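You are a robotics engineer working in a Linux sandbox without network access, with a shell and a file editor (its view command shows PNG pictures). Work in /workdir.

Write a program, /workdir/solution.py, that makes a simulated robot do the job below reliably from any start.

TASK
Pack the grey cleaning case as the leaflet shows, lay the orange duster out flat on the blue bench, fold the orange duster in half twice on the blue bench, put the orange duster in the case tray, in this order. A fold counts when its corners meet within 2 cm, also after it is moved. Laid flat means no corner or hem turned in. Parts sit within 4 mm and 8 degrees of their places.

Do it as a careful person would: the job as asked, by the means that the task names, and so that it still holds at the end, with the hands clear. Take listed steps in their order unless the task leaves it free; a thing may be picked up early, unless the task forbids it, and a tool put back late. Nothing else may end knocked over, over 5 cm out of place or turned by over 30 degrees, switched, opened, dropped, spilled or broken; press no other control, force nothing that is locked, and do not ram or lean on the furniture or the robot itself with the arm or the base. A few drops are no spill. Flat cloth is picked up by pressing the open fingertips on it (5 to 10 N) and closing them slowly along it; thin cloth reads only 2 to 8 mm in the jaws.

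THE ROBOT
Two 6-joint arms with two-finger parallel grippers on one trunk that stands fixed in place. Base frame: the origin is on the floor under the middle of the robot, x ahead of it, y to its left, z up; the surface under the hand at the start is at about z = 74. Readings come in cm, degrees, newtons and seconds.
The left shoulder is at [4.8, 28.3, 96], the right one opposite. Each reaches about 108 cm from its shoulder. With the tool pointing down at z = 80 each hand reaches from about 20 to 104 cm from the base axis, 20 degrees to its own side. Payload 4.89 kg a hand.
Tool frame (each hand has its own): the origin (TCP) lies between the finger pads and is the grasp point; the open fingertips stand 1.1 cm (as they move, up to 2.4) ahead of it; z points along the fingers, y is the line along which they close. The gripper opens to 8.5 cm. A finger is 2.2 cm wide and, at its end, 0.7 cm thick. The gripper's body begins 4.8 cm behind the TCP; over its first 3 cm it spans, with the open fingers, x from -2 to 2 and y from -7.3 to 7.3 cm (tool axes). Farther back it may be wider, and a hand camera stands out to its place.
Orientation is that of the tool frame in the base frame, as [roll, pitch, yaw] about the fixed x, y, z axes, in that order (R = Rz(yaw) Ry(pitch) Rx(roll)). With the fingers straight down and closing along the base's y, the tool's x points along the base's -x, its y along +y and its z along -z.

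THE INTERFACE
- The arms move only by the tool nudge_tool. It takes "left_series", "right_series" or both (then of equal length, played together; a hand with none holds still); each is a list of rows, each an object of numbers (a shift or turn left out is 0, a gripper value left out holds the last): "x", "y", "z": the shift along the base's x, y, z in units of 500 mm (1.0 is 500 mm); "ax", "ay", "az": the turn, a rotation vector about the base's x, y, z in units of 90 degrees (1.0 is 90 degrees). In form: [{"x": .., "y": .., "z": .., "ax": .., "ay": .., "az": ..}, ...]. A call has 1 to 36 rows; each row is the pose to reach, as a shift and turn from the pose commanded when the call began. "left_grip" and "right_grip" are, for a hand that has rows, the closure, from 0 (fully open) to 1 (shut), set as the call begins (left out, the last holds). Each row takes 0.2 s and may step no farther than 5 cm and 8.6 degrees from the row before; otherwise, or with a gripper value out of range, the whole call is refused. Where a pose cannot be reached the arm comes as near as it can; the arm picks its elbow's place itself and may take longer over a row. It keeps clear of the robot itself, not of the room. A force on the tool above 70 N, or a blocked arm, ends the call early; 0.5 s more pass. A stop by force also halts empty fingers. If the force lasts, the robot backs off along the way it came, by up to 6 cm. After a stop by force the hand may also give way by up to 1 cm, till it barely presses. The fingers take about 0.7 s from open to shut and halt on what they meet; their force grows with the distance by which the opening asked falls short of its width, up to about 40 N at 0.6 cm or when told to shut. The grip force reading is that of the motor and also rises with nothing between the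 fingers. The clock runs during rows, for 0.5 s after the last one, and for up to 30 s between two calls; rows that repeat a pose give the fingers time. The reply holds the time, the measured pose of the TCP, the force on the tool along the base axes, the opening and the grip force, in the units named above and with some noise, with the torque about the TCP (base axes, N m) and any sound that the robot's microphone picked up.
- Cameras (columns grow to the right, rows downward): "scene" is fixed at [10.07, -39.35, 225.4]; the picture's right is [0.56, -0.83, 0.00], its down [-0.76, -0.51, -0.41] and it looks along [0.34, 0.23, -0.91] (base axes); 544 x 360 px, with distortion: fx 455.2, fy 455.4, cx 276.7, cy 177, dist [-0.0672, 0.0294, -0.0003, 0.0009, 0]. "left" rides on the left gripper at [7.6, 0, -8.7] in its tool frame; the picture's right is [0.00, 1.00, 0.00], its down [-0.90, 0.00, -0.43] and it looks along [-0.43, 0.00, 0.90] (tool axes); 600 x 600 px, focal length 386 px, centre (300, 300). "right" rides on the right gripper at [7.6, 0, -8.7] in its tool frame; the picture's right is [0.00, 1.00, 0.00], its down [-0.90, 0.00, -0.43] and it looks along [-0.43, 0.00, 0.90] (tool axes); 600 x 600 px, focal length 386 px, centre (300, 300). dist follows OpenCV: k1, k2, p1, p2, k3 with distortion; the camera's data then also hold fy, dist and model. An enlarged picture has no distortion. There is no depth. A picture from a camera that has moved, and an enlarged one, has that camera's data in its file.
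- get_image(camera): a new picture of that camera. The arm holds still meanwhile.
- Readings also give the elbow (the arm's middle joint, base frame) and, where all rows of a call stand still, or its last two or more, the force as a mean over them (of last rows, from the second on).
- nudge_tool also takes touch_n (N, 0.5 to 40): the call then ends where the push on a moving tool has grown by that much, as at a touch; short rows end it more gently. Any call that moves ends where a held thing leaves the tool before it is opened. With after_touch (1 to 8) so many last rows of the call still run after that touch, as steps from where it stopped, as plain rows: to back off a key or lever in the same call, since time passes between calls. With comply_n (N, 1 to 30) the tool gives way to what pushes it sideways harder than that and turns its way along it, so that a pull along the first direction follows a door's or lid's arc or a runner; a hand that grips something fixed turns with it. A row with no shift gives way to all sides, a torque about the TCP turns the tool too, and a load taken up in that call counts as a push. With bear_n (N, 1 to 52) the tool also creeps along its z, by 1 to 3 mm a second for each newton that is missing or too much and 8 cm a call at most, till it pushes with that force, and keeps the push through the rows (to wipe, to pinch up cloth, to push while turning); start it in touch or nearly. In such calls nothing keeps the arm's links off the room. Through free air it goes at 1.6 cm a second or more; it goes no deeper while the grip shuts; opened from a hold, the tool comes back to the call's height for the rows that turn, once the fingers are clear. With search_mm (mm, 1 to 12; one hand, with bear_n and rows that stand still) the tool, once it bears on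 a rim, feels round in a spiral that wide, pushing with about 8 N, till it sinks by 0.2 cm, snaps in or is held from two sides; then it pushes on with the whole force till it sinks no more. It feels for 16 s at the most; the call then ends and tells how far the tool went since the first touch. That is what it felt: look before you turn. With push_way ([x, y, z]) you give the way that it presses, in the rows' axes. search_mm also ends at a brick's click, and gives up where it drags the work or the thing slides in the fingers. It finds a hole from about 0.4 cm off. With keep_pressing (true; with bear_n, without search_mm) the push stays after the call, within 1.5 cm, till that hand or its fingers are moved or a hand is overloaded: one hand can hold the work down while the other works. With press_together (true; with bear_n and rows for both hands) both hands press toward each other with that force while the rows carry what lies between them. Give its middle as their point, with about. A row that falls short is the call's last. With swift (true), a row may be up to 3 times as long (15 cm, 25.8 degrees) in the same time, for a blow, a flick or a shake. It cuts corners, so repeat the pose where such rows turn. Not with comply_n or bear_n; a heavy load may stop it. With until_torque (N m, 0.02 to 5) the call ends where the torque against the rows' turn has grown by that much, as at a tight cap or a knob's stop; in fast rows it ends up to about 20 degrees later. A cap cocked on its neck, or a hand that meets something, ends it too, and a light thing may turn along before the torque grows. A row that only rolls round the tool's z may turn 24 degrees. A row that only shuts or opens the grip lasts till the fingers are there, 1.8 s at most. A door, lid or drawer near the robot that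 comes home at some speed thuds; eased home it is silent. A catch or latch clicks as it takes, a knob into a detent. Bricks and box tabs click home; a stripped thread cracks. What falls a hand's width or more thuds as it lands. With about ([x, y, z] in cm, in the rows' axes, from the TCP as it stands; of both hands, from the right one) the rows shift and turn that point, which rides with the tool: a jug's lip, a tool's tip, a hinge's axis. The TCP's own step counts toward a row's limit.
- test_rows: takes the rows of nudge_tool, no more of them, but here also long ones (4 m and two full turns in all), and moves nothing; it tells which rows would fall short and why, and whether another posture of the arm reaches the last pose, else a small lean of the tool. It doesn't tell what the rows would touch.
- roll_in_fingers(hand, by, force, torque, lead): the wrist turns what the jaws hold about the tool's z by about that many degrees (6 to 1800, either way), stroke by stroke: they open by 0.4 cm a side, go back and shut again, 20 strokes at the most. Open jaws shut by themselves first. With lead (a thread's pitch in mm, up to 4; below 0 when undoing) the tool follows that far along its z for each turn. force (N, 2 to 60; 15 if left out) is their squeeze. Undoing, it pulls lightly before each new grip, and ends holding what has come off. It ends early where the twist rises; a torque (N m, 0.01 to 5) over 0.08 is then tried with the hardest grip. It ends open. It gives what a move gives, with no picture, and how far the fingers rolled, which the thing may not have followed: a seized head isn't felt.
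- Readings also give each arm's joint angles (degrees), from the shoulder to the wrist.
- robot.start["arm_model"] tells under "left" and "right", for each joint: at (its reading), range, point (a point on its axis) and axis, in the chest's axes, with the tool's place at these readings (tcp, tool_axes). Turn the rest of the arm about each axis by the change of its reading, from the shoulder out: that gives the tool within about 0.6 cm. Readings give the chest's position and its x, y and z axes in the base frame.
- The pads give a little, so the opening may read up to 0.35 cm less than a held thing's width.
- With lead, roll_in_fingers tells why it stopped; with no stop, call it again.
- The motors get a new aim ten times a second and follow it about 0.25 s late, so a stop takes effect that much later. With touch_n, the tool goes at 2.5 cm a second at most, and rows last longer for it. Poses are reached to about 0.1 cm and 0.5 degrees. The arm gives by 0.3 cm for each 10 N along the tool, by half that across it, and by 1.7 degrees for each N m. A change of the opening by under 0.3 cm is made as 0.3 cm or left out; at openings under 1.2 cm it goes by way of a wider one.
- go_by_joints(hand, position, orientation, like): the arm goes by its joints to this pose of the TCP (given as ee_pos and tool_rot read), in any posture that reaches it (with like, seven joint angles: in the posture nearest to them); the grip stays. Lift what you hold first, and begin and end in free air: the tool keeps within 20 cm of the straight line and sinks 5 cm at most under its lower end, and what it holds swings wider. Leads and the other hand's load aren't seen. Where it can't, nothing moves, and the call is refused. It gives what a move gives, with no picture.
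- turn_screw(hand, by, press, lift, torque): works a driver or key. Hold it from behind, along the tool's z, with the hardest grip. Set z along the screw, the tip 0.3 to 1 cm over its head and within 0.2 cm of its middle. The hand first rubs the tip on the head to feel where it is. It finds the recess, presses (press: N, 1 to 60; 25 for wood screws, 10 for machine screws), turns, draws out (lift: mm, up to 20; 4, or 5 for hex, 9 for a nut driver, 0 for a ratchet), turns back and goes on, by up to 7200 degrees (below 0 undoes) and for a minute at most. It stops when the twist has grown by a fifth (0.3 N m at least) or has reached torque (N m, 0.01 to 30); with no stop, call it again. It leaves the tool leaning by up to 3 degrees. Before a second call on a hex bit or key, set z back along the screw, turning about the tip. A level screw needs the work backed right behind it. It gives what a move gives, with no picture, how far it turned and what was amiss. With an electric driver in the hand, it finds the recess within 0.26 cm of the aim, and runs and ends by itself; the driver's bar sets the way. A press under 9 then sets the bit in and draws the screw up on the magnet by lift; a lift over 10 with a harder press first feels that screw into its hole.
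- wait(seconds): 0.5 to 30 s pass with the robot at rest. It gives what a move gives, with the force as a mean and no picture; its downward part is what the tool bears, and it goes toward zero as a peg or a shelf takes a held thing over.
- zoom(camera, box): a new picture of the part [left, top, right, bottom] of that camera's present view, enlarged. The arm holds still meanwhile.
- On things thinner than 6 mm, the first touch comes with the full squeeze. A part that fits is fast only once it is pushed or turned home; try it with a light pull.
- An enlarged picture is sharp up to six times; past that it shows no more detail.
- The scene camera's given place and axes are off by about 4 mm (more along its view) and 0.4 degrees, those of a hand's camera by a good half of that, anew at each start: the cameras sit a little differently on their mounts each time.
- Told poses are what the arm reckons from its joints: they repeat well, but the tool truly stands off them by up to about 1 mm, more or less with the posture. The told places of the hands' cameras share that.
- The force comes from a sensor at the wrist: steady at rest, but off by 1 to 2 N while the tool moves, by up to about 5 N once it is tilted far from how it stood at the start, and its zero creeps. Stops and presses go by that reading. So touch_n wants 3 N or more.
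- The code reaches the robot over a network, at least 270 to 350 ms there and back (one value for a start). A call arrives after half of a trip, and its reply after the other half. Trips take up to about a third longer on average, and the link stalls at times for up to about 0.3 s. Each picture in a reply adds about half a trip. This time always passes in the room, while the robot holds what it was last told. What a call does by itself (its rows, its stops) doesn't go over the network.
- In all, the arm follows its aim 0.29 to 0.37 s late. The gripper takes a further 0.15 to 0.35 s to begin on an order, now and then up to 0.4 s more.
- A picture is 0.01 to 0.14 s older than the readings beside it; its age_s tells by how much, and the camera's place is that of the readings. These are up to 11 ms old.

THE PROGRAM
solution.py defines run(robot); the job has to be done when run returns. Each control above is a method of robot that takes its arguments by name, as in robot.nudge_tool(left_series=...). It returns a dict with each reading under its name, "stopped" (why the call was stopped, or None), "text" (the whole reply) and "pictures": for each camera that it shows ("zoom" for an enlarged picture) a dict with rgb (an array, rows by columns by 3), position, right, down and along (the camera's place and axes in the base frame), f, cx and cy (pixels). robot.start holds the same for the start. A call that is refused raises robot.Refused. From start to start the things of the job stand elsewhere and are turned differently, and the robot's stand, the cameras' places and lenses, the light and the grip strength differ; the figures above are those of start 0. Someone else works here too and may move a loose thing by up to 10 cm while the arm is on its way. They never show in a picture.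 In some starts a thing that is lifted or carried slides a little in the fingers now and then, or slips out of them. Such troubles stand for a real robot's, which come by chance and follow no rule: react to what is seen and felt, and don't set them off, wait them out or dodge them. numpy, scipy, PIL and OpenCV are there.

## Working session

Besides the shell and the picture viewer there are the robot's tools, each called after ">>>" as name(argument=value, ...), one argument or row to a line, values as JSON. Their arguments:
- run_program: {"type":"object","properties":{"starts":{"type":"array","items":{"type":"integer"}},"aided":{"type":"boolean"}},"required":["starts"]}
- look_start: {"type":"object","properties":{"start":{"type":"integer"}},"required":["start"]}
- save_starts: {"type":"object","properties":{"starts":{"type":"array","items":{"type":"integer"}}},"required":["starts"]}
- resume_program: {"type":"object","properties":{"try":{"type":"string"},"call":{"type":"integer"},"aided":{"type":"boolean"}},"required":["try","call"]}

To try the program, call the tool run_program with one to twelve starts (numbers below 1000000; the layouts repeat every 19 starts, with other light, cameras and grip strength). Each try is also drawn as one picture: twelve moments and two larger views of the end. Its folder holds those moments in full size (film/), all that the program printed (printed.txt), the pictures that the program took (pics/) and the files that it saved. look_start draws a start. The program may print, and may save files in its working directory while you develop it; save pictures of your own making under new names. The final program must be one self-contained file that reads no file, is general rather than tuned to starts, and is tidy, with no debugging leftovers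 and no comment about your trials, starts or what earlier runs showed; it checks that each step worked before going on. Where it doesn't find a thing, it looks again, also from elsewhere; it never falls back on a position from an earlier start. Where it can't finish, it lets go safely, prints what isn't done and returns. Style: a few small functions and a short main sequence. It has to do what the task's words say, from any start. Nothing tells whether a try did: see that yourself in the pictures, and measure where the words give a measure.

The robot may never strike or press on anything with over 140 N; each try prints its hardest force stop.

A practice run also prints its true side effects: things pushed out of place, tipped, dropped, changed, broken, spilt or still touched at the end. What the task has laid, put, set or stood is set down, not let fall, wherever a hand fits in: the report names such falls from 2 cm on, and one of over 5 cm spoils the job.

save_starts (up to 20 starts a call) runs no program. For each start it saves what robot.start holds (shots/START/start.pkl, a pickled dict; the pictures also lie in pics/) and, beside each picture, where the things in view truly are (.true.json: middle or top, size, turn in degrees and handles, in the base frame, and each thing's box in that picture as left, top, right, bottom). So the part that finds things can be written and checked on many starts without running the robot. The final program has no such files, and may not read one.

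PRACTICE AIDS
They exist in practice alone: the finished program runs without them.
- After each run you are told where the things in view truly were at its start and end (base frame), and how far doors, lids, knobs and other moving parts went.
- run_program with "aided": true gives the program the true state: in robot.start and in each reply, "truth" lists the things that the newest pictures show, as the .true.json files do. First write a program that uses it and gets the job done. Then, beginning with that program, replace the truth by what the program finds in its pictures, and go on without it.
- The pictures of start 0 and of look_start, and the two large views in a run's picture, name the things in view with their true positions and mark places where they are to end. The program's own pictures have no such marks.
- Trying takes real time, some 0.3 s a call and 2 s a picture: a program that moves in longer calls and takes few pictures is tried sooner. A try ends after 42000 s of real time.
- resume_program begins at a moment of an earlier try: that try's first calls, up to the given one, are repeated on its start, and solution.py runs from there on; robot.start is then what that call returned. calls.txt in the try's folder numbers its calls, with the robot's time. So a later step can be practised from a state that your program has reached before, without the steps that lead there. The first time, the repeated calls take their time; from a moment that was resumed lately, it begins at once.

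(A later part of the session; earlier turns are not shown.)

```bash
cd /workdir/dev; cat p1_see.py
```

```text
# ---------------------------------------------------------------- the parts and the case

# sections: (from, to, radius, colours) up from the foot; mark: its telling colour and that colour's height;
# socket: its place along the row; hole: the socket's half widths; hold: the fingertips' height on it.
Part = namedtuple("Part", "name sections mark socket hole hold")
CAN, TUBE, JAR, BRUSH, BOTTLE, VIAL = PARTS = (
    Part("contact cleaner can", ((0, 9.1, 2.25, (RED,)), (9.1, 9.55, 2.2, (WHITE,)), (9.55, 12.45, 2.05, (RED,))),
         (RED, 8.0), 9.65, (2.35, 2.35), 7.5),
    Part("swab tube", ((0, 7.6, 1.25, (GREEN,)), (7.6, 8.8, 1.36, (WHITE,))),
         (GREEN, 3.8), 5.05, (1.35, 1.35), 6.2),
    Part("polish jar", ((0, 4.2, 2.0, (YELLOW,)), (4.2, 5.5, 2.08, (DARK, WHITE))),
         (YELLOW, 2.1), 0.7, (2.1, 2.1), 3.5),
    Part("dusting brush", ((0, 8.5, 0.65, (DARK,)), (8.5, 10.05, 0.6, (WHITE, DARK)), (10.05, 12.2, 0.5, (YELLOW,))),
         (YELLOW, 11.1), -3.3, (0.7, 0.9), 7.0),
    Part("spirit bottle", ((0, 5.7, 1.7, (WHITE,)), (5.7, 8.2, 0.9, (BLUE,))),
         (BLUE, 7.3), -6.9, (1.8, 1.8), 3.7),
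    Part("dial oil vial", ((0, 5.1, 0.85, (BROWN, DARK, ORANGE)), (5.1, 7.8, 0.63, (DARK,))),
         (BROWN, 4.2), -10.6, (0.94, 0.94), 3.6),
)
CASE_SIZE, TRAY_SIZE = np.array([28.0, 25.0]), np.array([20.0, 24.2])
CASE_TOP, SOCKET_FLOOR, TRAY_FLOOR = BENCH_Z + 3.6, BENCH_Z + 0.55, BENCH_Z + 0.4
SOCKET_ROW, TRAY_MIDDLE = 10.3, -3.6

# Where a part is: the middle of its foot and the direction to its cap.
Place = namedtuple("Place", "foot axis")


def length(part):
    return part.sections[-1][1]


def radius(part):
    return 0.8 if part is BRUSH else max(section[2] for section in part.sections)


def stands(place):
    return place.axis[2] > 0.7


def middle(part, place):
    return place.foot + place.axis * length(part) / 2


def either_way(part, place):
    """The place, and for a lying part also the same place end for end."""
    return [place] if stands(place) else [place, Place(place.foot + place.axis * length(part), -place.axis)]


def solids(part, place, extra=0.0):
    """The rim points of each of the part's sections."""
    first = unit(np.cross(place.axis, [0.1, 0.2, 0.3]))
    rim = ring(24)[:, :2] @ np.array([first, np.cross(place.axis, first)])
    return [np.concatenate([place.foot + level * place.axis + (size + extra) * rim
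                            for level in (low - extra, high + extra)]) for low, high, size, _ in part.sections]


def colour_worth(colours):
    """What each colour counts where a section of these colours should show."""
    worth = np.zeros(GREY + 1)
    worth[[BENCH, GREY]] = -0.4, 0.2 if DARK in colours else -0.6
    worth[list(colours)] = 1
    return worth


def likeness(view, part, place):
    """How well the picture shows the part there (up to 1), and how much of it is in view."""
    bodies = solids(part, place)
    outline = view.pixels(np.concatenate(bodies))
    halo = max(int(0.35 * view.focal / norm(view.position - place.foot)), 5)
    low = np.maximum(outline.min(axis=0) - halo - 1, 0).astype(int)
    high = np.minimum(outline.max(axis=0) + halo + 2, view.colours.shape[::-1]).astype(int)
    if (high - low < 3).any():
        return 0.0, 0.0
    seen = view.colours[low[1]:high[1], low[0]:high[0]]
    drawn = np.zeros_like(seen)
    level = (view.position - place.foot) @ place.axis
    for index in np.argsort([-abs(level - (section[0] + section[1]) / 2) for section in part.sections]):
        view.fill(drawn, bodies[index], index + 2, low)
    fringe, around = (cv2.dilate(drawn, np.ones((2 * size + 1,) * 2, np.uint8)) > 0 for size in (1, halo))
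    drawn[around & ~fringe] = 1
    counts = np.bincount((drawn * 11 + seen).ravel(), minlength=55).reshape(5, 11)[1:len(bodies) + 2]
    counts[:, UNSEEN] = 0
    areas = counts.sum(axis=1) + 1e-6
    right = np.array([row @ colour_worth(section[3]) for row, section in zip(counts[1:], part.sections)])
    weights = areas[1:] ** 0.5
    alone = counts[0, [BENCH, GREY]].sum() / areas[0]
    score = (right / areas[1:]) @ weights / weights.sum() * (0.15 + 0.85 * alone)
    return score, min(areas[1:].sum() / cv2.contourArea(cv2.convexHull(outline.astype(np.float32))), 1.0)


def joint_likeness(views, part, place):
    scores, shares = np.transpose([likeness(view, part, place) for view in views])
    return scores @ shares / max(shares.sum(), 0.7)


def best_likeness(views, part, place):
    """The joint likeness, allowing each camera to be off by a few millimetres."""
    shifts = [Place(place.foot + [x, y, 0], place.axis) for x, y in product((-0.3, -0.15, 0, 0.15, 0.3), repeat=2)]
    scores, shares = np.transpose([max(likeness(view, part, shifted) for shifted in shifts) for view in views])
    return scores @ shares / max(shares.sum(), 0.7)


def fit_part(views, part, place, halvings, free=False):
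    """Move a guessed place over the bench, or `free` in space, till it fits best; returns score and place."""
    centre = middle(part, place)

    def placed(values):
        axis = Rotation.from_rotvec(values[3:], degrees=True).apply(place.axis)
        return Place(centre + values[:3] - axis * length(part) / 2, axis)

    steps = [0.6, 0.6, 0.6 * free, 8 * free, 8 * free, 0 if stands(place) else 6]
    best, values = climb(lambda trial: joint_likeness(views, part, placed(trial)), np.zeros(6), steps, halvings)
    return best, placed(values)


def guesses(view, part, floor):
    """For each patch of the part's telling colour, a list of standing places and one of lying places."""
    colour, level = part.mark
    blur = 0.3 * radius(part) * view.focal / (view.position[2] - floor)
    patch = cv2.GaussianBlur((view.colours == colour).astype(np.float32), (0, 0), blur) > 0.25
    for pixel in cv2.connectedComponentsWithStats(patch.astype(np.uint8))[3][1:]:
        yield [Place(at(view.on_level(pixel, floor + level + more), floor), UP) for more in (-1.5, 0, 1.5)]
        yield [Place(view.on_level(pixel, floor + radius(part)) - axis * level, axis) for axis in ring(36)]


def find_part(views, part, allowed, free=False):
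    """The part's best fit (score, place) in these pictures; `allowed` tells where its middle may be."""
    fits = []
    for view, floor in product(views, (BENCH_Z, CASE_TOP)[:1 + free]):
        groups = [[place for place in group if allowed(middle(part, place))] for group in guesses(view, part, floor)]
        for group in list(filter(None, groups))[:24]:
            fits.append(fit_part(views, part, max(group, key=lambda place: likeness(view, part, place)[0]), 1))
    places = [fit_part(views, part, place, 3, free)[1]
              for _, rough in sorted(fits, key=lambda fit: -fit[0])[:3] for place in either_way(part, rough)]
    score, place = max(((best_likeness(views, part, place), place) for place in places),
                       key=lambda fit: fit[0], default=(0, None))
    log(f"find {part.name} {score:.2f}", place and np.round([*middle(part, place), *place.axis], 1))
    return score, place


def blank_out(view, part, place):
    """Hide a known part, so that it is not taken for another."""
    for body in solids(part, place, 0.3):
        view.fill(view.colours, body, UNSEEN)


def in_case(case, points):
    """Base-frame places of points given from the case's middle; case is (x, y, yaw)."""
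    return turn("z", case[2]).apply(points) + at(case, 0)


def over_case(case, points, size=CASE_SIZE, centre=0.0):
    """Whether the points lie over the case, or over another rectangle of it."""
    local = (np.asarray(points)[..., :2] - case[:2]) @ turn("z", case[2]).as_matrix()[:2, :2]
    return (abs(local - [centre, 0]) < size / 2).all(axis=-1)


def seat(case, part):
    """The part's place in its socket."""
    return Place(in_case(case, [SOCKET_ROW, part.socket, SOCKET_FLOOR]), UP)


def shows_seated(view, case, part):
    """Whether the part's telling colour shows above its socket."""
    colour, level = part.mark
    level = max(level, CASE_TOP - SOCKET_FLOOR + 0.6)
    size = next(size for _, high, size, _ in part.sections if high > level)
    flank = seat(case, part).foot + level * UP + 0.9 * size * ring(24)
    share = np.mean(view.sample(view.colours, flank + [[[0, 0, -0.3]], [[0, 0, 0]], [[0, 0, 0.3]]]) == colour)
    log(f"seated {part.name} {share:.2f}")
    return share > 0.08


def socket_rims(parts):
    """Points on the sockets' rims, from the case's middle, and their outward directions."""
    points, outward = [], []
    for part in parts:
        if part is BRUSH:
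            normals = np.repeat(ring(4), 3, axis=0)
            offsets = normals * [*part.hole, 0] + np.cross(UP, normals) * np.tile([-0.35, 0, 0.35], 4)[:, None]
        else:
            normals = ring(40)
            offsets = normals * part.hole[0]
        points.append(offsets + [SOCKET_ROW, part.socket, CASE_TOP])
        outward.append(normals)
    return np.concatenate(points), np.concatenate(outward)


def rim_contrast(view, case, parts, width):
    """How much lighter the case is just outside the sockets' rims than just inside."""
    points, outward = socket_rims(parts)
    outer, inner = (view.sample(view.grey, in_case(case, points + sign * width * outward), 1) for sign in (1, -1))
    usable = (view.sample(view.colours, in_case(case, points + width * outward)) != UNSEEN) & (inner > 0)
    return float(np.mean(np.clip((outer - inner) / (outer + 5), -0.3, 0.3) * usable))


def rim_edges(view, case, parts):
    """Pixels at which the sockets' rims show, with the rim points they belong to."""
    points, outward = socket_rims(parts)
    steps = np.arange(-0.25, 0.251, 0.01)
    lines = in_case(case, (points[:, None] + steps[:, None] * outward[:, None]).reshape(-1, 3))
    lines = lines.reshape(len(points), -1, 3)
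    grey = view.sample(view.grey, lines, 1)
    rise = (grey[:, 10:] - grey[:, :-10]) / (grey[:, -8:].mean(axis=1, keepdims=True) + 5)
    peak = rise.max(axis=1, keepdims=True)
    weights = np.maximum(rise - 0.7 * peak, 0) + 1e-9
    offsets = weights @ steps[5:-5] / weights.sum(axis=1)
    good = (peak[:, 0] > 0.09) & (peak[:, 0] < 0.75) & (abs(offsets) < 0.17)
    good &= (view.sample(view.colours, lines) != UNSEEN).all(axis=1)
    return view.pixels(in_case(case, points + offsets[:, None] * outward))[good], points[good], outward[good]


def rim_errors(view, edges, case):
    pixels, points, outward = edges
    seen = view.on_level(pixels, CASE_TOP)
    return np.sum((seen - in_case(case, points)) * turn("z", case[2]).apply(outward), axis=1)


def fit_case(view, guess, parts, span=1.5):
    """The case's place from the rims of these parts' empty sockets, and the rims' contrast."""
    pivot = np.array([SOCKET_ROW, np.mean([part.socket for part in parts]), 0])
    start = in_case(guess, pivot)[:2]

    def placed(values):
        return np.array([*(values[:2] - turn("z", values[2]).apply(pivot)[:2]), values[2]])

    shifts = np.arange(-span, span + 0.01, 0.25)
    grid = [np.array([*start, guess[2]]) + (x, y, 0) for x, y in product(shifts, shifts)]
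    values = max(grid, key=lambda trial: rim_contrast(view, placed(trial), parts, 0.2))
    turning = 1.5 if len(parts) > 1 else 0
    for width in (0.2, 0.1):
        _, values = climb(lambda trial: rim_contrast(view, placed(trial), parts, width),
                          values, [width, width, turning], 2)
    for _ in range(2):
        edges = rim_edges(view, placed(values), parts)
        if len(edges[0]) < 8:
            return guess, 0.0
        values = least_squares(lambda trial: np.append(rim_errors(view, edges, placed(trial)),
                                                       0.03 * (trial[2] - guess[2])),
                               values, loss="soft_l1", f_scale=0.02).x
    return placed(values), rim_contrast(view, placed(values), parts, 0.1)


def calibrate(views, case):
    """The camera's true mounting and the case's place, from the sockets seen from several poses."""
    edges = [rim_edges(view, fit_case(view, case, PARTS)[0], PARTS) for view in views]

    def errors(values):
        for view in views:
            view.remount(values[:6])
        misses = np.concatenate([rim_errors(view, edge, values[6:]) for view, edge in zip(views, edges)])
        return np.append(0.05 * np.arctan(misses / 0.05), 0.25 * values[:6])

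    fit = least_squares(errors, [0] * 6 + [*case])
    log("calibration", np.round(fit.x, 3), np.std(fit.fun), np.mean(fit.fun), len(fit.fun))
    return fit.x[:6], fit.x[6:]


class Plan:
    """A grid of cells on a level plane, to lay pictures out as seen from above."""

    def __init__(self, low=(20, -85), high=(110, 80), cell=0.5):
        self.low, self.cell = np.array(low, float), cell
        self.cells = np.stack(np.meshgrid(*(np.arange(a, b, cell) for a, b in zip(low, high)), indexing="ij"), axis=-1)

    def points(self, z):
        return np.dstack([self.cells, np.full(self.cells.shape[:2], z)])

    def colours(self, views, z):
        return np.array([view.sample(view.colours, self.points(z)) for view in views])

    def value(self, image, points):
        index = np.clip(np.rint((np.asarray(points)[..., :2] - self.low) / self.cell), 0, np.array(image.shape) - 1)
        return image[tuple(np.moveaxis(index.astype(int), -1, 0))]

    def outline(self, points):
        """The cells inside the convex outline of these points."""
        index = np.rint((np.asarray(points)[:, :2] - self.low) / self.cell).astype(np.int32)
        return cv2.fillConvexPoly(np.zeros(self.cells.shape[:2], np.uint8), cv2.convexHull(index[:, ::-1].copy()), 1) > 0

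    def opened(self, mask, size):
        """The mask without what is narrower than size."""
        return cv2.morphologyEx(mask.astype(np.uint8), cv2.MORPH_OPEN, np.ones((int(size / self.cell) | 1,) * 2)) > 0

    def distance(self, mask):
        """How far each cell is from the mask."""
        return distance_transform_edt(~mask) * self.cell if mask.any() else np.full(mask.shape, 99.0)


def largest(mask):
    """The largest connected patch of the mask."""
    count, labels, stats, _ = cv2.connectedComponentsWithStats(mask.astype(np.uint8))
    return labels == 1 + np.argmax(stats[1:, cv2.CC_STAT_AREA]) if count > 1 else mask


def find_case(view):
    """The case's rough place from a picture that shows all of it, or None."""
    plan = Plan(cell=0.4)
    colours = plan.colours([view], CASE_TOP - 1)[0]
    offsets = Plan((-22, -22), (22.2, 22.2), plan.cell).cells
    fits = []
    for yaw in range(-40, 41, 2):
        inside, around = (over_case(np.array([0, 0, yaw]), offsets, CASE_SIZE + extra) for extra in (0.5, 4))
        seen, dark, seen_around, bare = (
            cv2.filter2D(mask.astype(np.float32), -1, zone / zone.sum()) for mask, zone in (
                (colours != UNSEEN, inside), (np.isin(colours, (DARK, GREY)), inside),
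                (colours != UNSEEN, around & ~inside), (colours == BENCH, around & ~inside)))
        merit = dark / np.maximum(seen, 0.85) * bare / np.maximum(seen_around, 0.7)
        fits.append((merit.max(), *plan.cells.reshape(-1, 2)[np.argmax(merit)], yaw))
    log("find case", np.round(max(fits), 2))
    return np.array(max(fits)[1:]) if max(fits)[0] > 0.55 else None


def mark_case(view, case):
    """Tell the case's plain grey from the darker things on it."""
    plain = (view.colours == DARK) & over_case(case, view.ground(CASE_TOP - 1), CASE_SIZE + 1)
    if plain.any():
        view.colours[plain & (view.grey > 0.68 * np.median(view.grey[plain]))] = GREY


class Survey:
    """The bench top, the loose parts on it and the room around them, from pictures taken high up."""

    def __init__(self, views, case, parts):
        self.plan = plan = Plan()
        self.case = case
        bare = (plan.colours(views, BENCH_Z) == BENCH).any(axis=0)
        top = plan.outline(plan.cells[largest(plan.opened(bare, 2.5)) | over_case(case, plan.cells, CASE_SIZE + 6)])
        self.inside = plan.distance(~top) - plan.distance(top)
        self.walls = over_case(case, plan.cells) & ~over_case(case, plan.cells, TRAY_SIZE - 0.6, TRAY_MIDDLE)
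        self.places = {part: seat(case, part) for part in PARTS if part not in parts}
        for view in views:
            self.tidy(view, None)
        for part in parts:
            score, place = find_part(views, part, lambda point: plan.value(self.inside, point) > -1.5)
            if score > 0.43:
                self.places[part] = place
                for view in views:
                    blank_out(view, part, place)
        covered = ~bare & (plan.colours(views, BENCH_Z) != UNSEEN).any(axis=0)
        self.taken = plan.opened(covered & (self.inside > 1) & ~over_case(case, plan.cells, CASE_SIZE + 4), 1.5)

    def tidy(self, view, wanted):
        """Hide in a picture the room beyond the bench, the duster and the known parts but the wanted one."""
        beyond = self.plan.value(self.inside, view.ground(BENCH_Z)) < 0.8
        view.colours[beyond & np.isin(view.colours, (DARK, BROWN, WHITE, ORANGE))] = UNSEEN
        kernel = np.ones((int(view.focal / (view.position[2] - BENCH_Z)) * 2 + 1,) * 2, np.uint8)
        duster = cv2.dilate(cv2.erode((view.colours == ORANGE).astype(np.uint8), kernel), kernel, iterations=2)
        view.colours[(duster > 0) & np.isin(view.colours, (ORANGE, BROWN))] = BENCH
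        mark_case(view, self.case)
        for part in self.places.keys() - {wanted}:
            blank_out(view, part, self.places[part])
        return view

    def footprint(self, part):
        return self.plan.outline(np.concatenate(solids(part, self.places[part])))

    def room(self, part, low=False):
        """How far each cell is from the things other than this part; `low` counts the case's walls too."""
        taken = self.taken | self.walls & low
        for other in self.places.keys() - {part}:
            taken |= self.footprint(other)
        return self.plan.distance(taken)
```

```bash
cd /workdir/dev; cat p2_pack.py
```

```text
# ---------------------------------------------------------------- packing

TRAVEL_Z = 91.0
LOOKOUT_Z = 116.0
HOVER = 2.7
YAW_RANGE = {"left": (-150, 110), "right": (-110, 150)}
# Lookouts of the left and the right hand, from the case's middle.
SURVEY_SPOTS = (((-8, 66), (-6, 18)), ((2, 46), (4, 4)), ((-18, 80), (-14, 34)), ((16, 74), (12, 36)))


def parked(hand, case):
    return (at([46, 50], LOOKOUT_Z) if hand == "left" else in_case(case, [-10, -10, LOOKOUT_Z])), tool()


def withdraw(rig):
    """Draw low hands back along their fingers, to above everything on the bench."""
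    for hand in HANDS:
        position, rotation = rig.pose(hand)
        if position[2] < TRAVEL_Z + 5:
            back = position - rotation.apply([0, 0, 9])
            rig.go(hand, (back, rotation), (at(back, max(back[2], TRAVEL_Z + 8)), rotation))


def locate_case(rig, empty):
    """Look for the case from above with the right hand; the sockets of these parts are empty."""
    for spot in ((48, -36), (58, -30), (44, -44), (54, -20)):
        rig.go("right", (at(spot, LOOKOUT_Z), tool()), settle=1)
        view = rig.look("right")
        case = find_case(view)
        if case is not None:
            return fit_case(view, case, empty)[0] if empty else case
    raise Failed("the case is not in sight")


def calibrate_on_case(rig, case):
    """Measure the right camera's mounting on the empty sockets; returns the case's refined place."""
    views = []
    for yaw, offset in ((-70, (0, -3, 20)), (0, (2, 0, 14)), (90, (0, 8, 22)), (90, (-6, 4, 12))):
        pose = in_case(case, np.add([SOCKET_ROW, 0, CASE_TOP], offset)), tool(case[2] + yaw)
        rig.go("right", pose, settle=1)
        views.append(rig.look_at("right", in_case(case, socket_rims(PARTS)[0]), 45))
    rig.mount["right"], case = calibrate(views, case)
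    return case


def survey(rig, case, parts, first):
    """Look over the bench with both hands, from more places until the first of the parts is found."""
    views = []
    withdraw(rig)
    for spots in np.roll(SURVEY_SPOTS, -first, axis=0):
        rig.move({hand: [(at(case[:2] + spot, LOOKOUT_Z), tool())] for hand, spot in zip(HANDS, spots)},
                 gaps=dict.fromkeys(HANDS, OPEN), settle=1)
        views += [rig.look(hand) for hand in HANDS]
        found = find_case(views[-1]) if spots[1][1] < 20 else None
        if found is not None and norm(found[:2] - case[:2]) > 2:
            case = locate_case(rig, parts)
        seen = Survey(deepcopy(views), case, parts)
        if parts[0] in seen.places:
            return seen
    raise Failed(f"the {parts[0].name} is not in sight")


def grasp_pose(part, place, yaw, along):
    """The tool pose that takes a standing part by its top, or a lying one `along` from its foot."""
    if stands(place):
        rotation, tips = swing(UP, place.axis) * tool(yaw), place.foot + part.hold * place.axis
    else:
        flat = bearing(place.axis)
        rotation = swing(heading(flat), place.axis) * tool(yaw + wrap(flat - yaw, 180))
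        tips = place.foot + along * place.axis + rotation.apply([0, 0, min(radius(part) - 0.25, 1.2)])
    return tips - rotation.apply([0, 0, tip_length(2 * radius(part))]), rotation


def overhead(part, place, yaw):
    """The tool pose that has the camera above the part, with all of it in view."""
    return at(middle(part, place) + (7.6 if stands(place) else 4.5) * heading(yaw), TRAVEL_Z), tool(yaw)


def choose_grasp(seen, hand, part, options):
    """Of these (yaw, along), the first within reach that leaves the fingers room, or None."""
    place, ranked = seen.places[part], []
    room = seen.room(part, low=not stands(place))
    for rank, (yaw, along) in enumerate(options):
        position, rotation = grasp_pose(part, place, yaw, along)
        span = radius(part) + np.array([0.8, 1.5, 3.0, 4.5])
        gaps = seen.plan.value(room, position + np.outer([span, -span], rotation.apply([0, 1, 0]))).reshape(2, 4)
        if (YAW_RANGE[hand][0] < yaw < YAW_RANGE[hand][1] and reaches(hand, position, rotation)
                and reaches(hand, *overhead(part, place, yaw)) and gaps[:, :2].min() > 0.6
                and (hand == "right" or position[1] > seen.case[1])):
            ranked.append((min(gaps.min(), 3.0) - 0.02 * rank, yaw, along))
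    return max(ranked)[1:] if ranked else None


def free_spot(seen, part):
    """A clear spot on the bench near the case that both hands reach."""
    room = np.minimum(seen.room(part, low=True), seen.inside + 2) * ~over_case(seen.case, seen.plan.cells)
    spots = seen.plan.points(BENCH_Z)[::4, ::4].reshape(-1, 3)
    merit = np.minimum(room[::4, ::4].ravel(), 10) - 0.1 * norm(spots - in_case(seen.case, [0, 22, BENCH_Z]))
    return next(spot for spot in spots[np.argsort(-merit)]
                if reaches("right", spot + 3 * UP, tool()) and reaches("left", at(spot + [2, -9, 0], TRAVEL_Z), tool(-90)))


def holds_part(rig, hand):
    return hand in rig.held and 0.7 < rig.gap(hand) < 5


def hold(rig, hand, part, place):
    """Shut the fingers on a part at this place, and note how it sits in them."""
    rig.grip({hand: 0}, rows=2)
    position, rotation = rig.pose(hand)
    rig.held[hand] = Place(rotation.inv().apply(place.foot - position), rotation.inv().apply(place.axis))
    log("gripped", rig.gap(hand), rig.state[f"{hand}_gripper_force"])
    if not holds_part(rig, hand):
        raise Failed(f"the {hand} hand missed the {part.name}")


def held_place(rig, hand):
    position, rotation = rig.pose(hand)
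    return Place(position + rotation.apply(rig.held[hand].foot), rotation.apply(rig.held[hand].axis))


def with_foot_at(rig, hand, foot, rotation):
    """The tool pose that brings the held part's foot there."""
    return foot - rotation.apply(rig.held[hand].foot), rotation


def carry(rig, hand, part, *feet, rotation=None, **options):
    """Take the held part's foot through these points."""
    rotation = rig.rotation(hand) if rotation is None else rotation
    stopped = rig.go(hand, *(with_foot_at(rig, hand, foot, rotation) for foot in feet), **options)
    if not holds_part(rig, hand) or stopped and "touch_n" not in options:
        raise Failed(f"the {part.name} did not get where it was carried")


def low_way(seen, part, start, end):
    """Points for the held part's foot: close over the bench, around or else over what is in the way."""
    room, clearance = seen.room(part), 5.0 if stands(start) else 12.0
    aside, ways = unit(np.cross(UP, end - start.foot)), []
    count = int(norm(end - start.foot) / 8) + 1
    for detour in (0, 5, -5, 10, -10):
        via = (start.foot + end) / 2 + detour * aside
        way = np.concatenate([np.linspace(start.foot, via, count, endpoint=False), np.linspace(via, end, count + 1)])
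        levels = np.where(over_case(seen.case, way, CASE_SIZE + 5), CASE_TOP + HOVER, BENCH_Z + HOVER)
        levels[seen.plan.value(room, way) < clearance] = BENCH_Z + 11
        way[:, 2] = maximum_filter(levels, 3)
        cost = way[:, 2].mean() + 0.05 * abs(detour) + 9 * (detour != 0 and seen.plan.value(seen.inside, via) < 10)
        ways.append((cost, way))
    way = min(ways, key=lambda option: option[0])[1]
    way[:2, 2] = np.maximum(way[:2, 2], start.foot[2] + 1)
    return way[[0, *range(len(way))]]


def transport(rig, hand, part, seen, feet, rotation):
    """Lift the held part and take its foot through these points, checking at the first that it has not slid down."""
    way, width = low_way(seen, part, held_place(rig, hand), feet[0]), rig.gap(hand)
    turns = [tool(*angles) for angles in np.linspace(tool_angles(hand, rig.rotation(hand)), tool_angles(hand, rotation), len(way))]
    for steps in filter(None, (list(zip(way, turns)), list(product(feet[1:], [rotation])))):
        if rig.go(hand, *(with_foot_at(rig, hand, *step) for step in steps), settle=1) or not holds_part(rig, hand):
            raise Failed(f"the {part.name} did not get where it was carried")
        foot, axis = rig.held[hand]
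        if rig.gap(hand) < width - 0.2 and axis[2] < -0.7:
            rig.held[hand] = Place(foot - axis * (length(part) - part.hold - 1), axis)
            raise Failed(f"the {part.name} slid in the fingers")


def release(rig, hand, part):
    rig.grip({hand: 2 * radius(part) + 1.6}, rows=2)
    del rig.held[hand]
    rig.shift(hand, rig.rotation(hand).apply([0, 0, -10]))


def set_down(rig, hand, part, seen):
    """Put the held part on a clear spot; a lying part ends with its top toward the right."""
    spot, axis = free_spot(seen, part), rig.held[hand].axis
    if axis[2] > -0.7:
        rotation = tool(90 * np.sign(axis[0]))
        spot = spot + radius(part) * UP - rotation.apply(axis) * length(part) / 2
    else:
        rotation = tool(30, 60) if part is BRUSH else tool()
    transport(rig, hand, part, seen, [spot + HOVER * UP], rotation)
    carry(rig, hand, part, spot - 4 * UP, touch_n=3.5)
    release(rig, hand, part)


def take(rig, hand, part, seen, grasp):
    """Look closely at the part and grip it where it rests."""
    place = seen.places[part]
    position, rotation = overhead(part, place, grasp[0])
    rig.move({hand: [(position + 10 * UP, rotation), (position, rotation)],
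              OTHER[hand]: [parked(OTHER[hand], seen.case)] * 2}, settle=1)
    view = seen.tidy(rig.look_at(hand, np.concatenate(solids(part, place)), 45), part)
    (score, place), *reversed_fit = (fit_part([view], part, guess, 6) for guess in either_way(part, place))
    log(f"close look {part.name} {score:.2f}", np.round([*middle(part, place), bearing(place.axis)], 2), [round(f[0], 2) for f in reversed_fit])
    if score < max([0.4] + [fit[0] for fit in reversed_fit]):
        raise Failed(f"the {part.name} is not where it was thought to be")
    position, rotation = grasp_pose(part, place, *grasp)
    depth = length(part) - part.hold if stands(place) else 2 * radius(part)
    clear = position - rotation.apply([0, 0, depth + 1])
    rig.go(hand, (at(clear, max(clear[2], TRAVEL_Z - 2)), rotation), (clear, rotation),
           gap=2 * radius(part) + 1.8, settle=2)
    rig.go(hand, (position, rotation), touch_n=4)
    if norm(rig.position(hand) - position) > 0.9:
        raise Failed(f"something is in the way at the {part.name}")
    hold(rig, hand, part, place)
    if part is BRUSH and not stands(place) and rig.gap(hand) > 1.4:
        hold(rig, hand, part, Place(place.foot - 0.2 * UP, place.axis))


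def inspect(rig, hand, part, seen):
    """Find the part's place in space from two close pictures, as it may lean or lie on something."""
    centre, views = middle(part, seen.places[part]), []
    rig.go(OTHER[hand], parked(OTHER[hand], seen.case))
    for offset in ([-10, 0, 7], [0, 8 * np.sign(-centre[1]), 7]):
        position, rotation = overhead(part, seen.places[part], 0)
        rig.go(hand, (position + offset, rotation), settle=1)
        views.append(seen.tidy(rig.look(hand), part))
    score, place = find_part(views, part, lambda point: norm(point - centre) < 12, free=True)
    if score < 0.35:
        return
    if place.axis[2] > 0.99 or abs(place.axis[2]) < 0.12:
        axis, rest = (UP, length(part) / 2) if stands(place) else (heading(bearing(place.axis)), radius(part))
        centre = middle(part, place)
        for floor in (TRAY_FLOOR, CASE_TOP) if over_case(seen.case, centre) else (BENCH_Z,):
            if abs(floor + rest - centre[2]) < 1:
                centre[2] = floor + rest
        place = Place(centre - axis * length(part) / 2, axis)
    seen.places[part] = place


def drag_clear(rig, hand, part, seen):
    """Draw a lying part away from what it lies against, with the fingertips on it."""
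    place = seen.places[part]
    top = middle(part, place) + (radius(part) + tip_length(0)) * UP
    across = unit(np.cross(UP, place.axis))
    way = max((across, -across), key=lambda way: seen.plan.value(seen.room(part, low=True), top + 2.5 * way))
    rotation = tool(wrap(bearing(across), 180))
    rig.go(hand, (at(top, TRAVEL_Z + 4), rotation), (top + 2 * UP, rotation), gap=0)
    rig.go(hand, (top - UP, rotation), touch_n=3)
    rig.shift(hand, 4 * way, speed=4, bear_n=3)


def relay(rig, part, seen):
    """Move the part to where it can be taken better."""
    place = seen.places[part]
    if stands(place):
        options = [(yaw, 0) for yaw in sorted(range(-90, 91, 15), key=abs)]
    else:
        options = [(wrap(bearing(place.axis) + flip), length(part) * share)
                   for share in (0.45, 0.3, 0.6, 0.15, 0.7) for flip in (0, 180)]
    for hand in HANDS:
        grasp = choose_grasp(seen, hand, part, options)
        if grasp:
            take(rig, hand, part, seen, grasp)
            return set_down(rig, hand, part, seen)
    if stands(place):
        raise Failed(f"the {part.name} is out of reach")
    drag_clear(rig, nearer_hand(middle(part, place)), part, seen)


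def nearer_hand(point):
    return "left" if point[1] > 0 else "right"


def hand_over(rig, part, seen):
    """Pass a part that the left hand took lying to the right hand, which takes it by its top."""
    foot = free_spot(seen, part) + [0, 4, 11]
    transport(rig, "left", part, seen, [foot], tool(-90))
    axis, rotation = tool(90, 45).apply(-UP), tool(90, 45)
    rig.move({"left": [with_foot_at(rig, "left", foot, tool(-90, 45))],
              "right": [(foot + (length(part) + 8) * axis, rotation)]}, gaps={"right": 2 * radius(part) + 2.4})
    if not holds_part(rig, "left"):
        raise Failed(f"the {part.name} slipped out of the left hand")
    place = held_place(rig, "left")
    position = place.foot + place.axis * (part.hold + tip_length(2 * radius(part)))
    rig.go("right", (position + (length(part) - part.hold + 1) * axis, rotation), settle=1)
    if rig.go("right", (position, rotation), touch_n=5):
        raise Failed(f"the {part.name} sits askew in the left hand")
    hold(rig, "right", part, place)
    release(rig, "left", part)
    foot = held_place(rig, "right").foot
    rig.move({"left": [parked("left", seen.case)], "right": [with_foot_at(rig, "right", foot, tool(90))]})


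def lower_into_socket(rig, part, foot, rotation):
    """Lower the held part till it touches, feel for the socket if it has stopped too high; returns where its foot is."""
    carry(rig, "right", part, at(foot, CASE_TOP + HOVER - 0.4), rotation=rotation, settle=1)
    carry(rig, "right", part, foot - 1.2 * UP, rotation=rotation, touch_n=4)
    touched = held_place(rig, "right").foot[2]
    log("lowered", part.name, np.round(held_place(rig, "right").foot - foot, 2), rig.state["right_force"])
    if touched > SOCKET_FLOOR + 1.2:
        rig.grip({"right": 0}, rows=3, bear_n=8, search_mm=10)
        log("searched", np.round(held_place(rig, "right").foot - foot, 2))
        if held_place(rig, "right").foot[2] > max(SOCKET_FLOOR + 1.2, touched - 2.2):
            raise Failed(f"the {part.name} did not go into its socket")
    return held_place(rig, "right").foot


def insert(rig, part, seen):
    """Carry the part over its socket, look again, seat it and see that it stands there."""
    yaw = 0 if part is BRUSH and rig.gap("right") > 1.4 else 90
    way = [(SOCKET_ROW - 7, 12), (SOCKET_ROW - 7, part.socket), (SOCKET_ROW, part.socket)]
    way = way[int(over_case(seen.case, held_place(rig, "right").foot)):]
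    transport(rig, "right", part, seen, [in_case(seen.case, [*point, CASE_TOP + HOVER]) for point in way],
              tool(yaw + seen.case[2]))
    view = seen.tidy(rig.look("right"), part)
    blank_out(view, part, held_place(rig, "right"))
    case, contrast = fit_case(view, seen.case, PARTS[PARTS.index(part):][:3])
    log("case", np.round(case, 2), round(contrast, 2), truth("grey cleaning case") and truth("grey cleaning case")["centre"])
    if contrast > 0.1:
        seen.case = case
    foot = seat(seen.case, part).foot
    seen.case = seen.case + at(lower_into_socket(rig, part, foot, tool(yaw + seen.case[2])) - foot, 0)
    release(rig, "right", part)
    rig.go("right", (at(foot - 12 * heading(seen.case[2]), TRAVEL_Z + 6), tool()), gap=OPEN, settle=1)
    if not shows_seated(rig.look("right"), seen.case, part):
        raise Failed(f"the {part.name} does not stand in its socket")


def pack_part(rig, part, seen, careful):
    """One step toward packing the part; returns whether it is in."""
    if careful or over_case(seen.case, middle(part, seen.places[part]), CASE_SIZE + 4):
        inspect(rig, nearer_hand(seen.places[part].foot), part, seen)
    place = seen.places[part]
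    if stands(place):
        hand, options = "right", [(yaw, 0) for yaw in sorted(range(-45, 140, 15), key=lambda yaw: abs(yaw - 85))]
    else:
        hand, options = "left", [(bearing(place.axis), along) for along in (2.5, 1.5, 3.5) if along < part.hold - 1.9]
    grasp = choose_grasp(seen, hand, part, options)
    log("grasp", hand, grasp)
    if grasp is None:
        relay(rig, part, seen)
        return False
    take(rig, hand, part, seen, grasp)
    if hand == "left":
        hand_over(rig, part, seen)
    insert(rig, part, seen)
    return True


def put_back(rig, part, seen):
    """After a failed step: set down the part, if a hand still holds it."""
    for hand in ("right", "left"):
        if holds_part(rig, hand):
            try:
                set_down(rig, hand, part, seen)
            except Failed:
                if holds_part(rig, hand):
                    rig.shift(hand, -20 * UP, touch_n=3.5)
                    release(rig, hand, part)
    rig.held.clear()


def pack(rig):
    """Put the parts in their sockets in the leaflet's order; returns the case's place."""
    case = calibrate_on_case(rig, locate_case(rig, PARTS))
    for index, part in enumerate(PARTS):
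        failures = 0
        for _ in range(12):
            seen = survey(rig, case, PARTS[index:], failures // 2)
            try:
                packed = pack_part(rig, part, seen, failures % 3 == 2)
            except Failed as failure:
                log("FAILED:", failure, rig.gap("left"), rig.gap("right"))
                put_back(rig, part, seen)
                packed, failures = False, failures + 1
            case = seen.case
            if packed:
                break
        else:
            raise Failed(f"the {part.name} is not packed")
    return case
```

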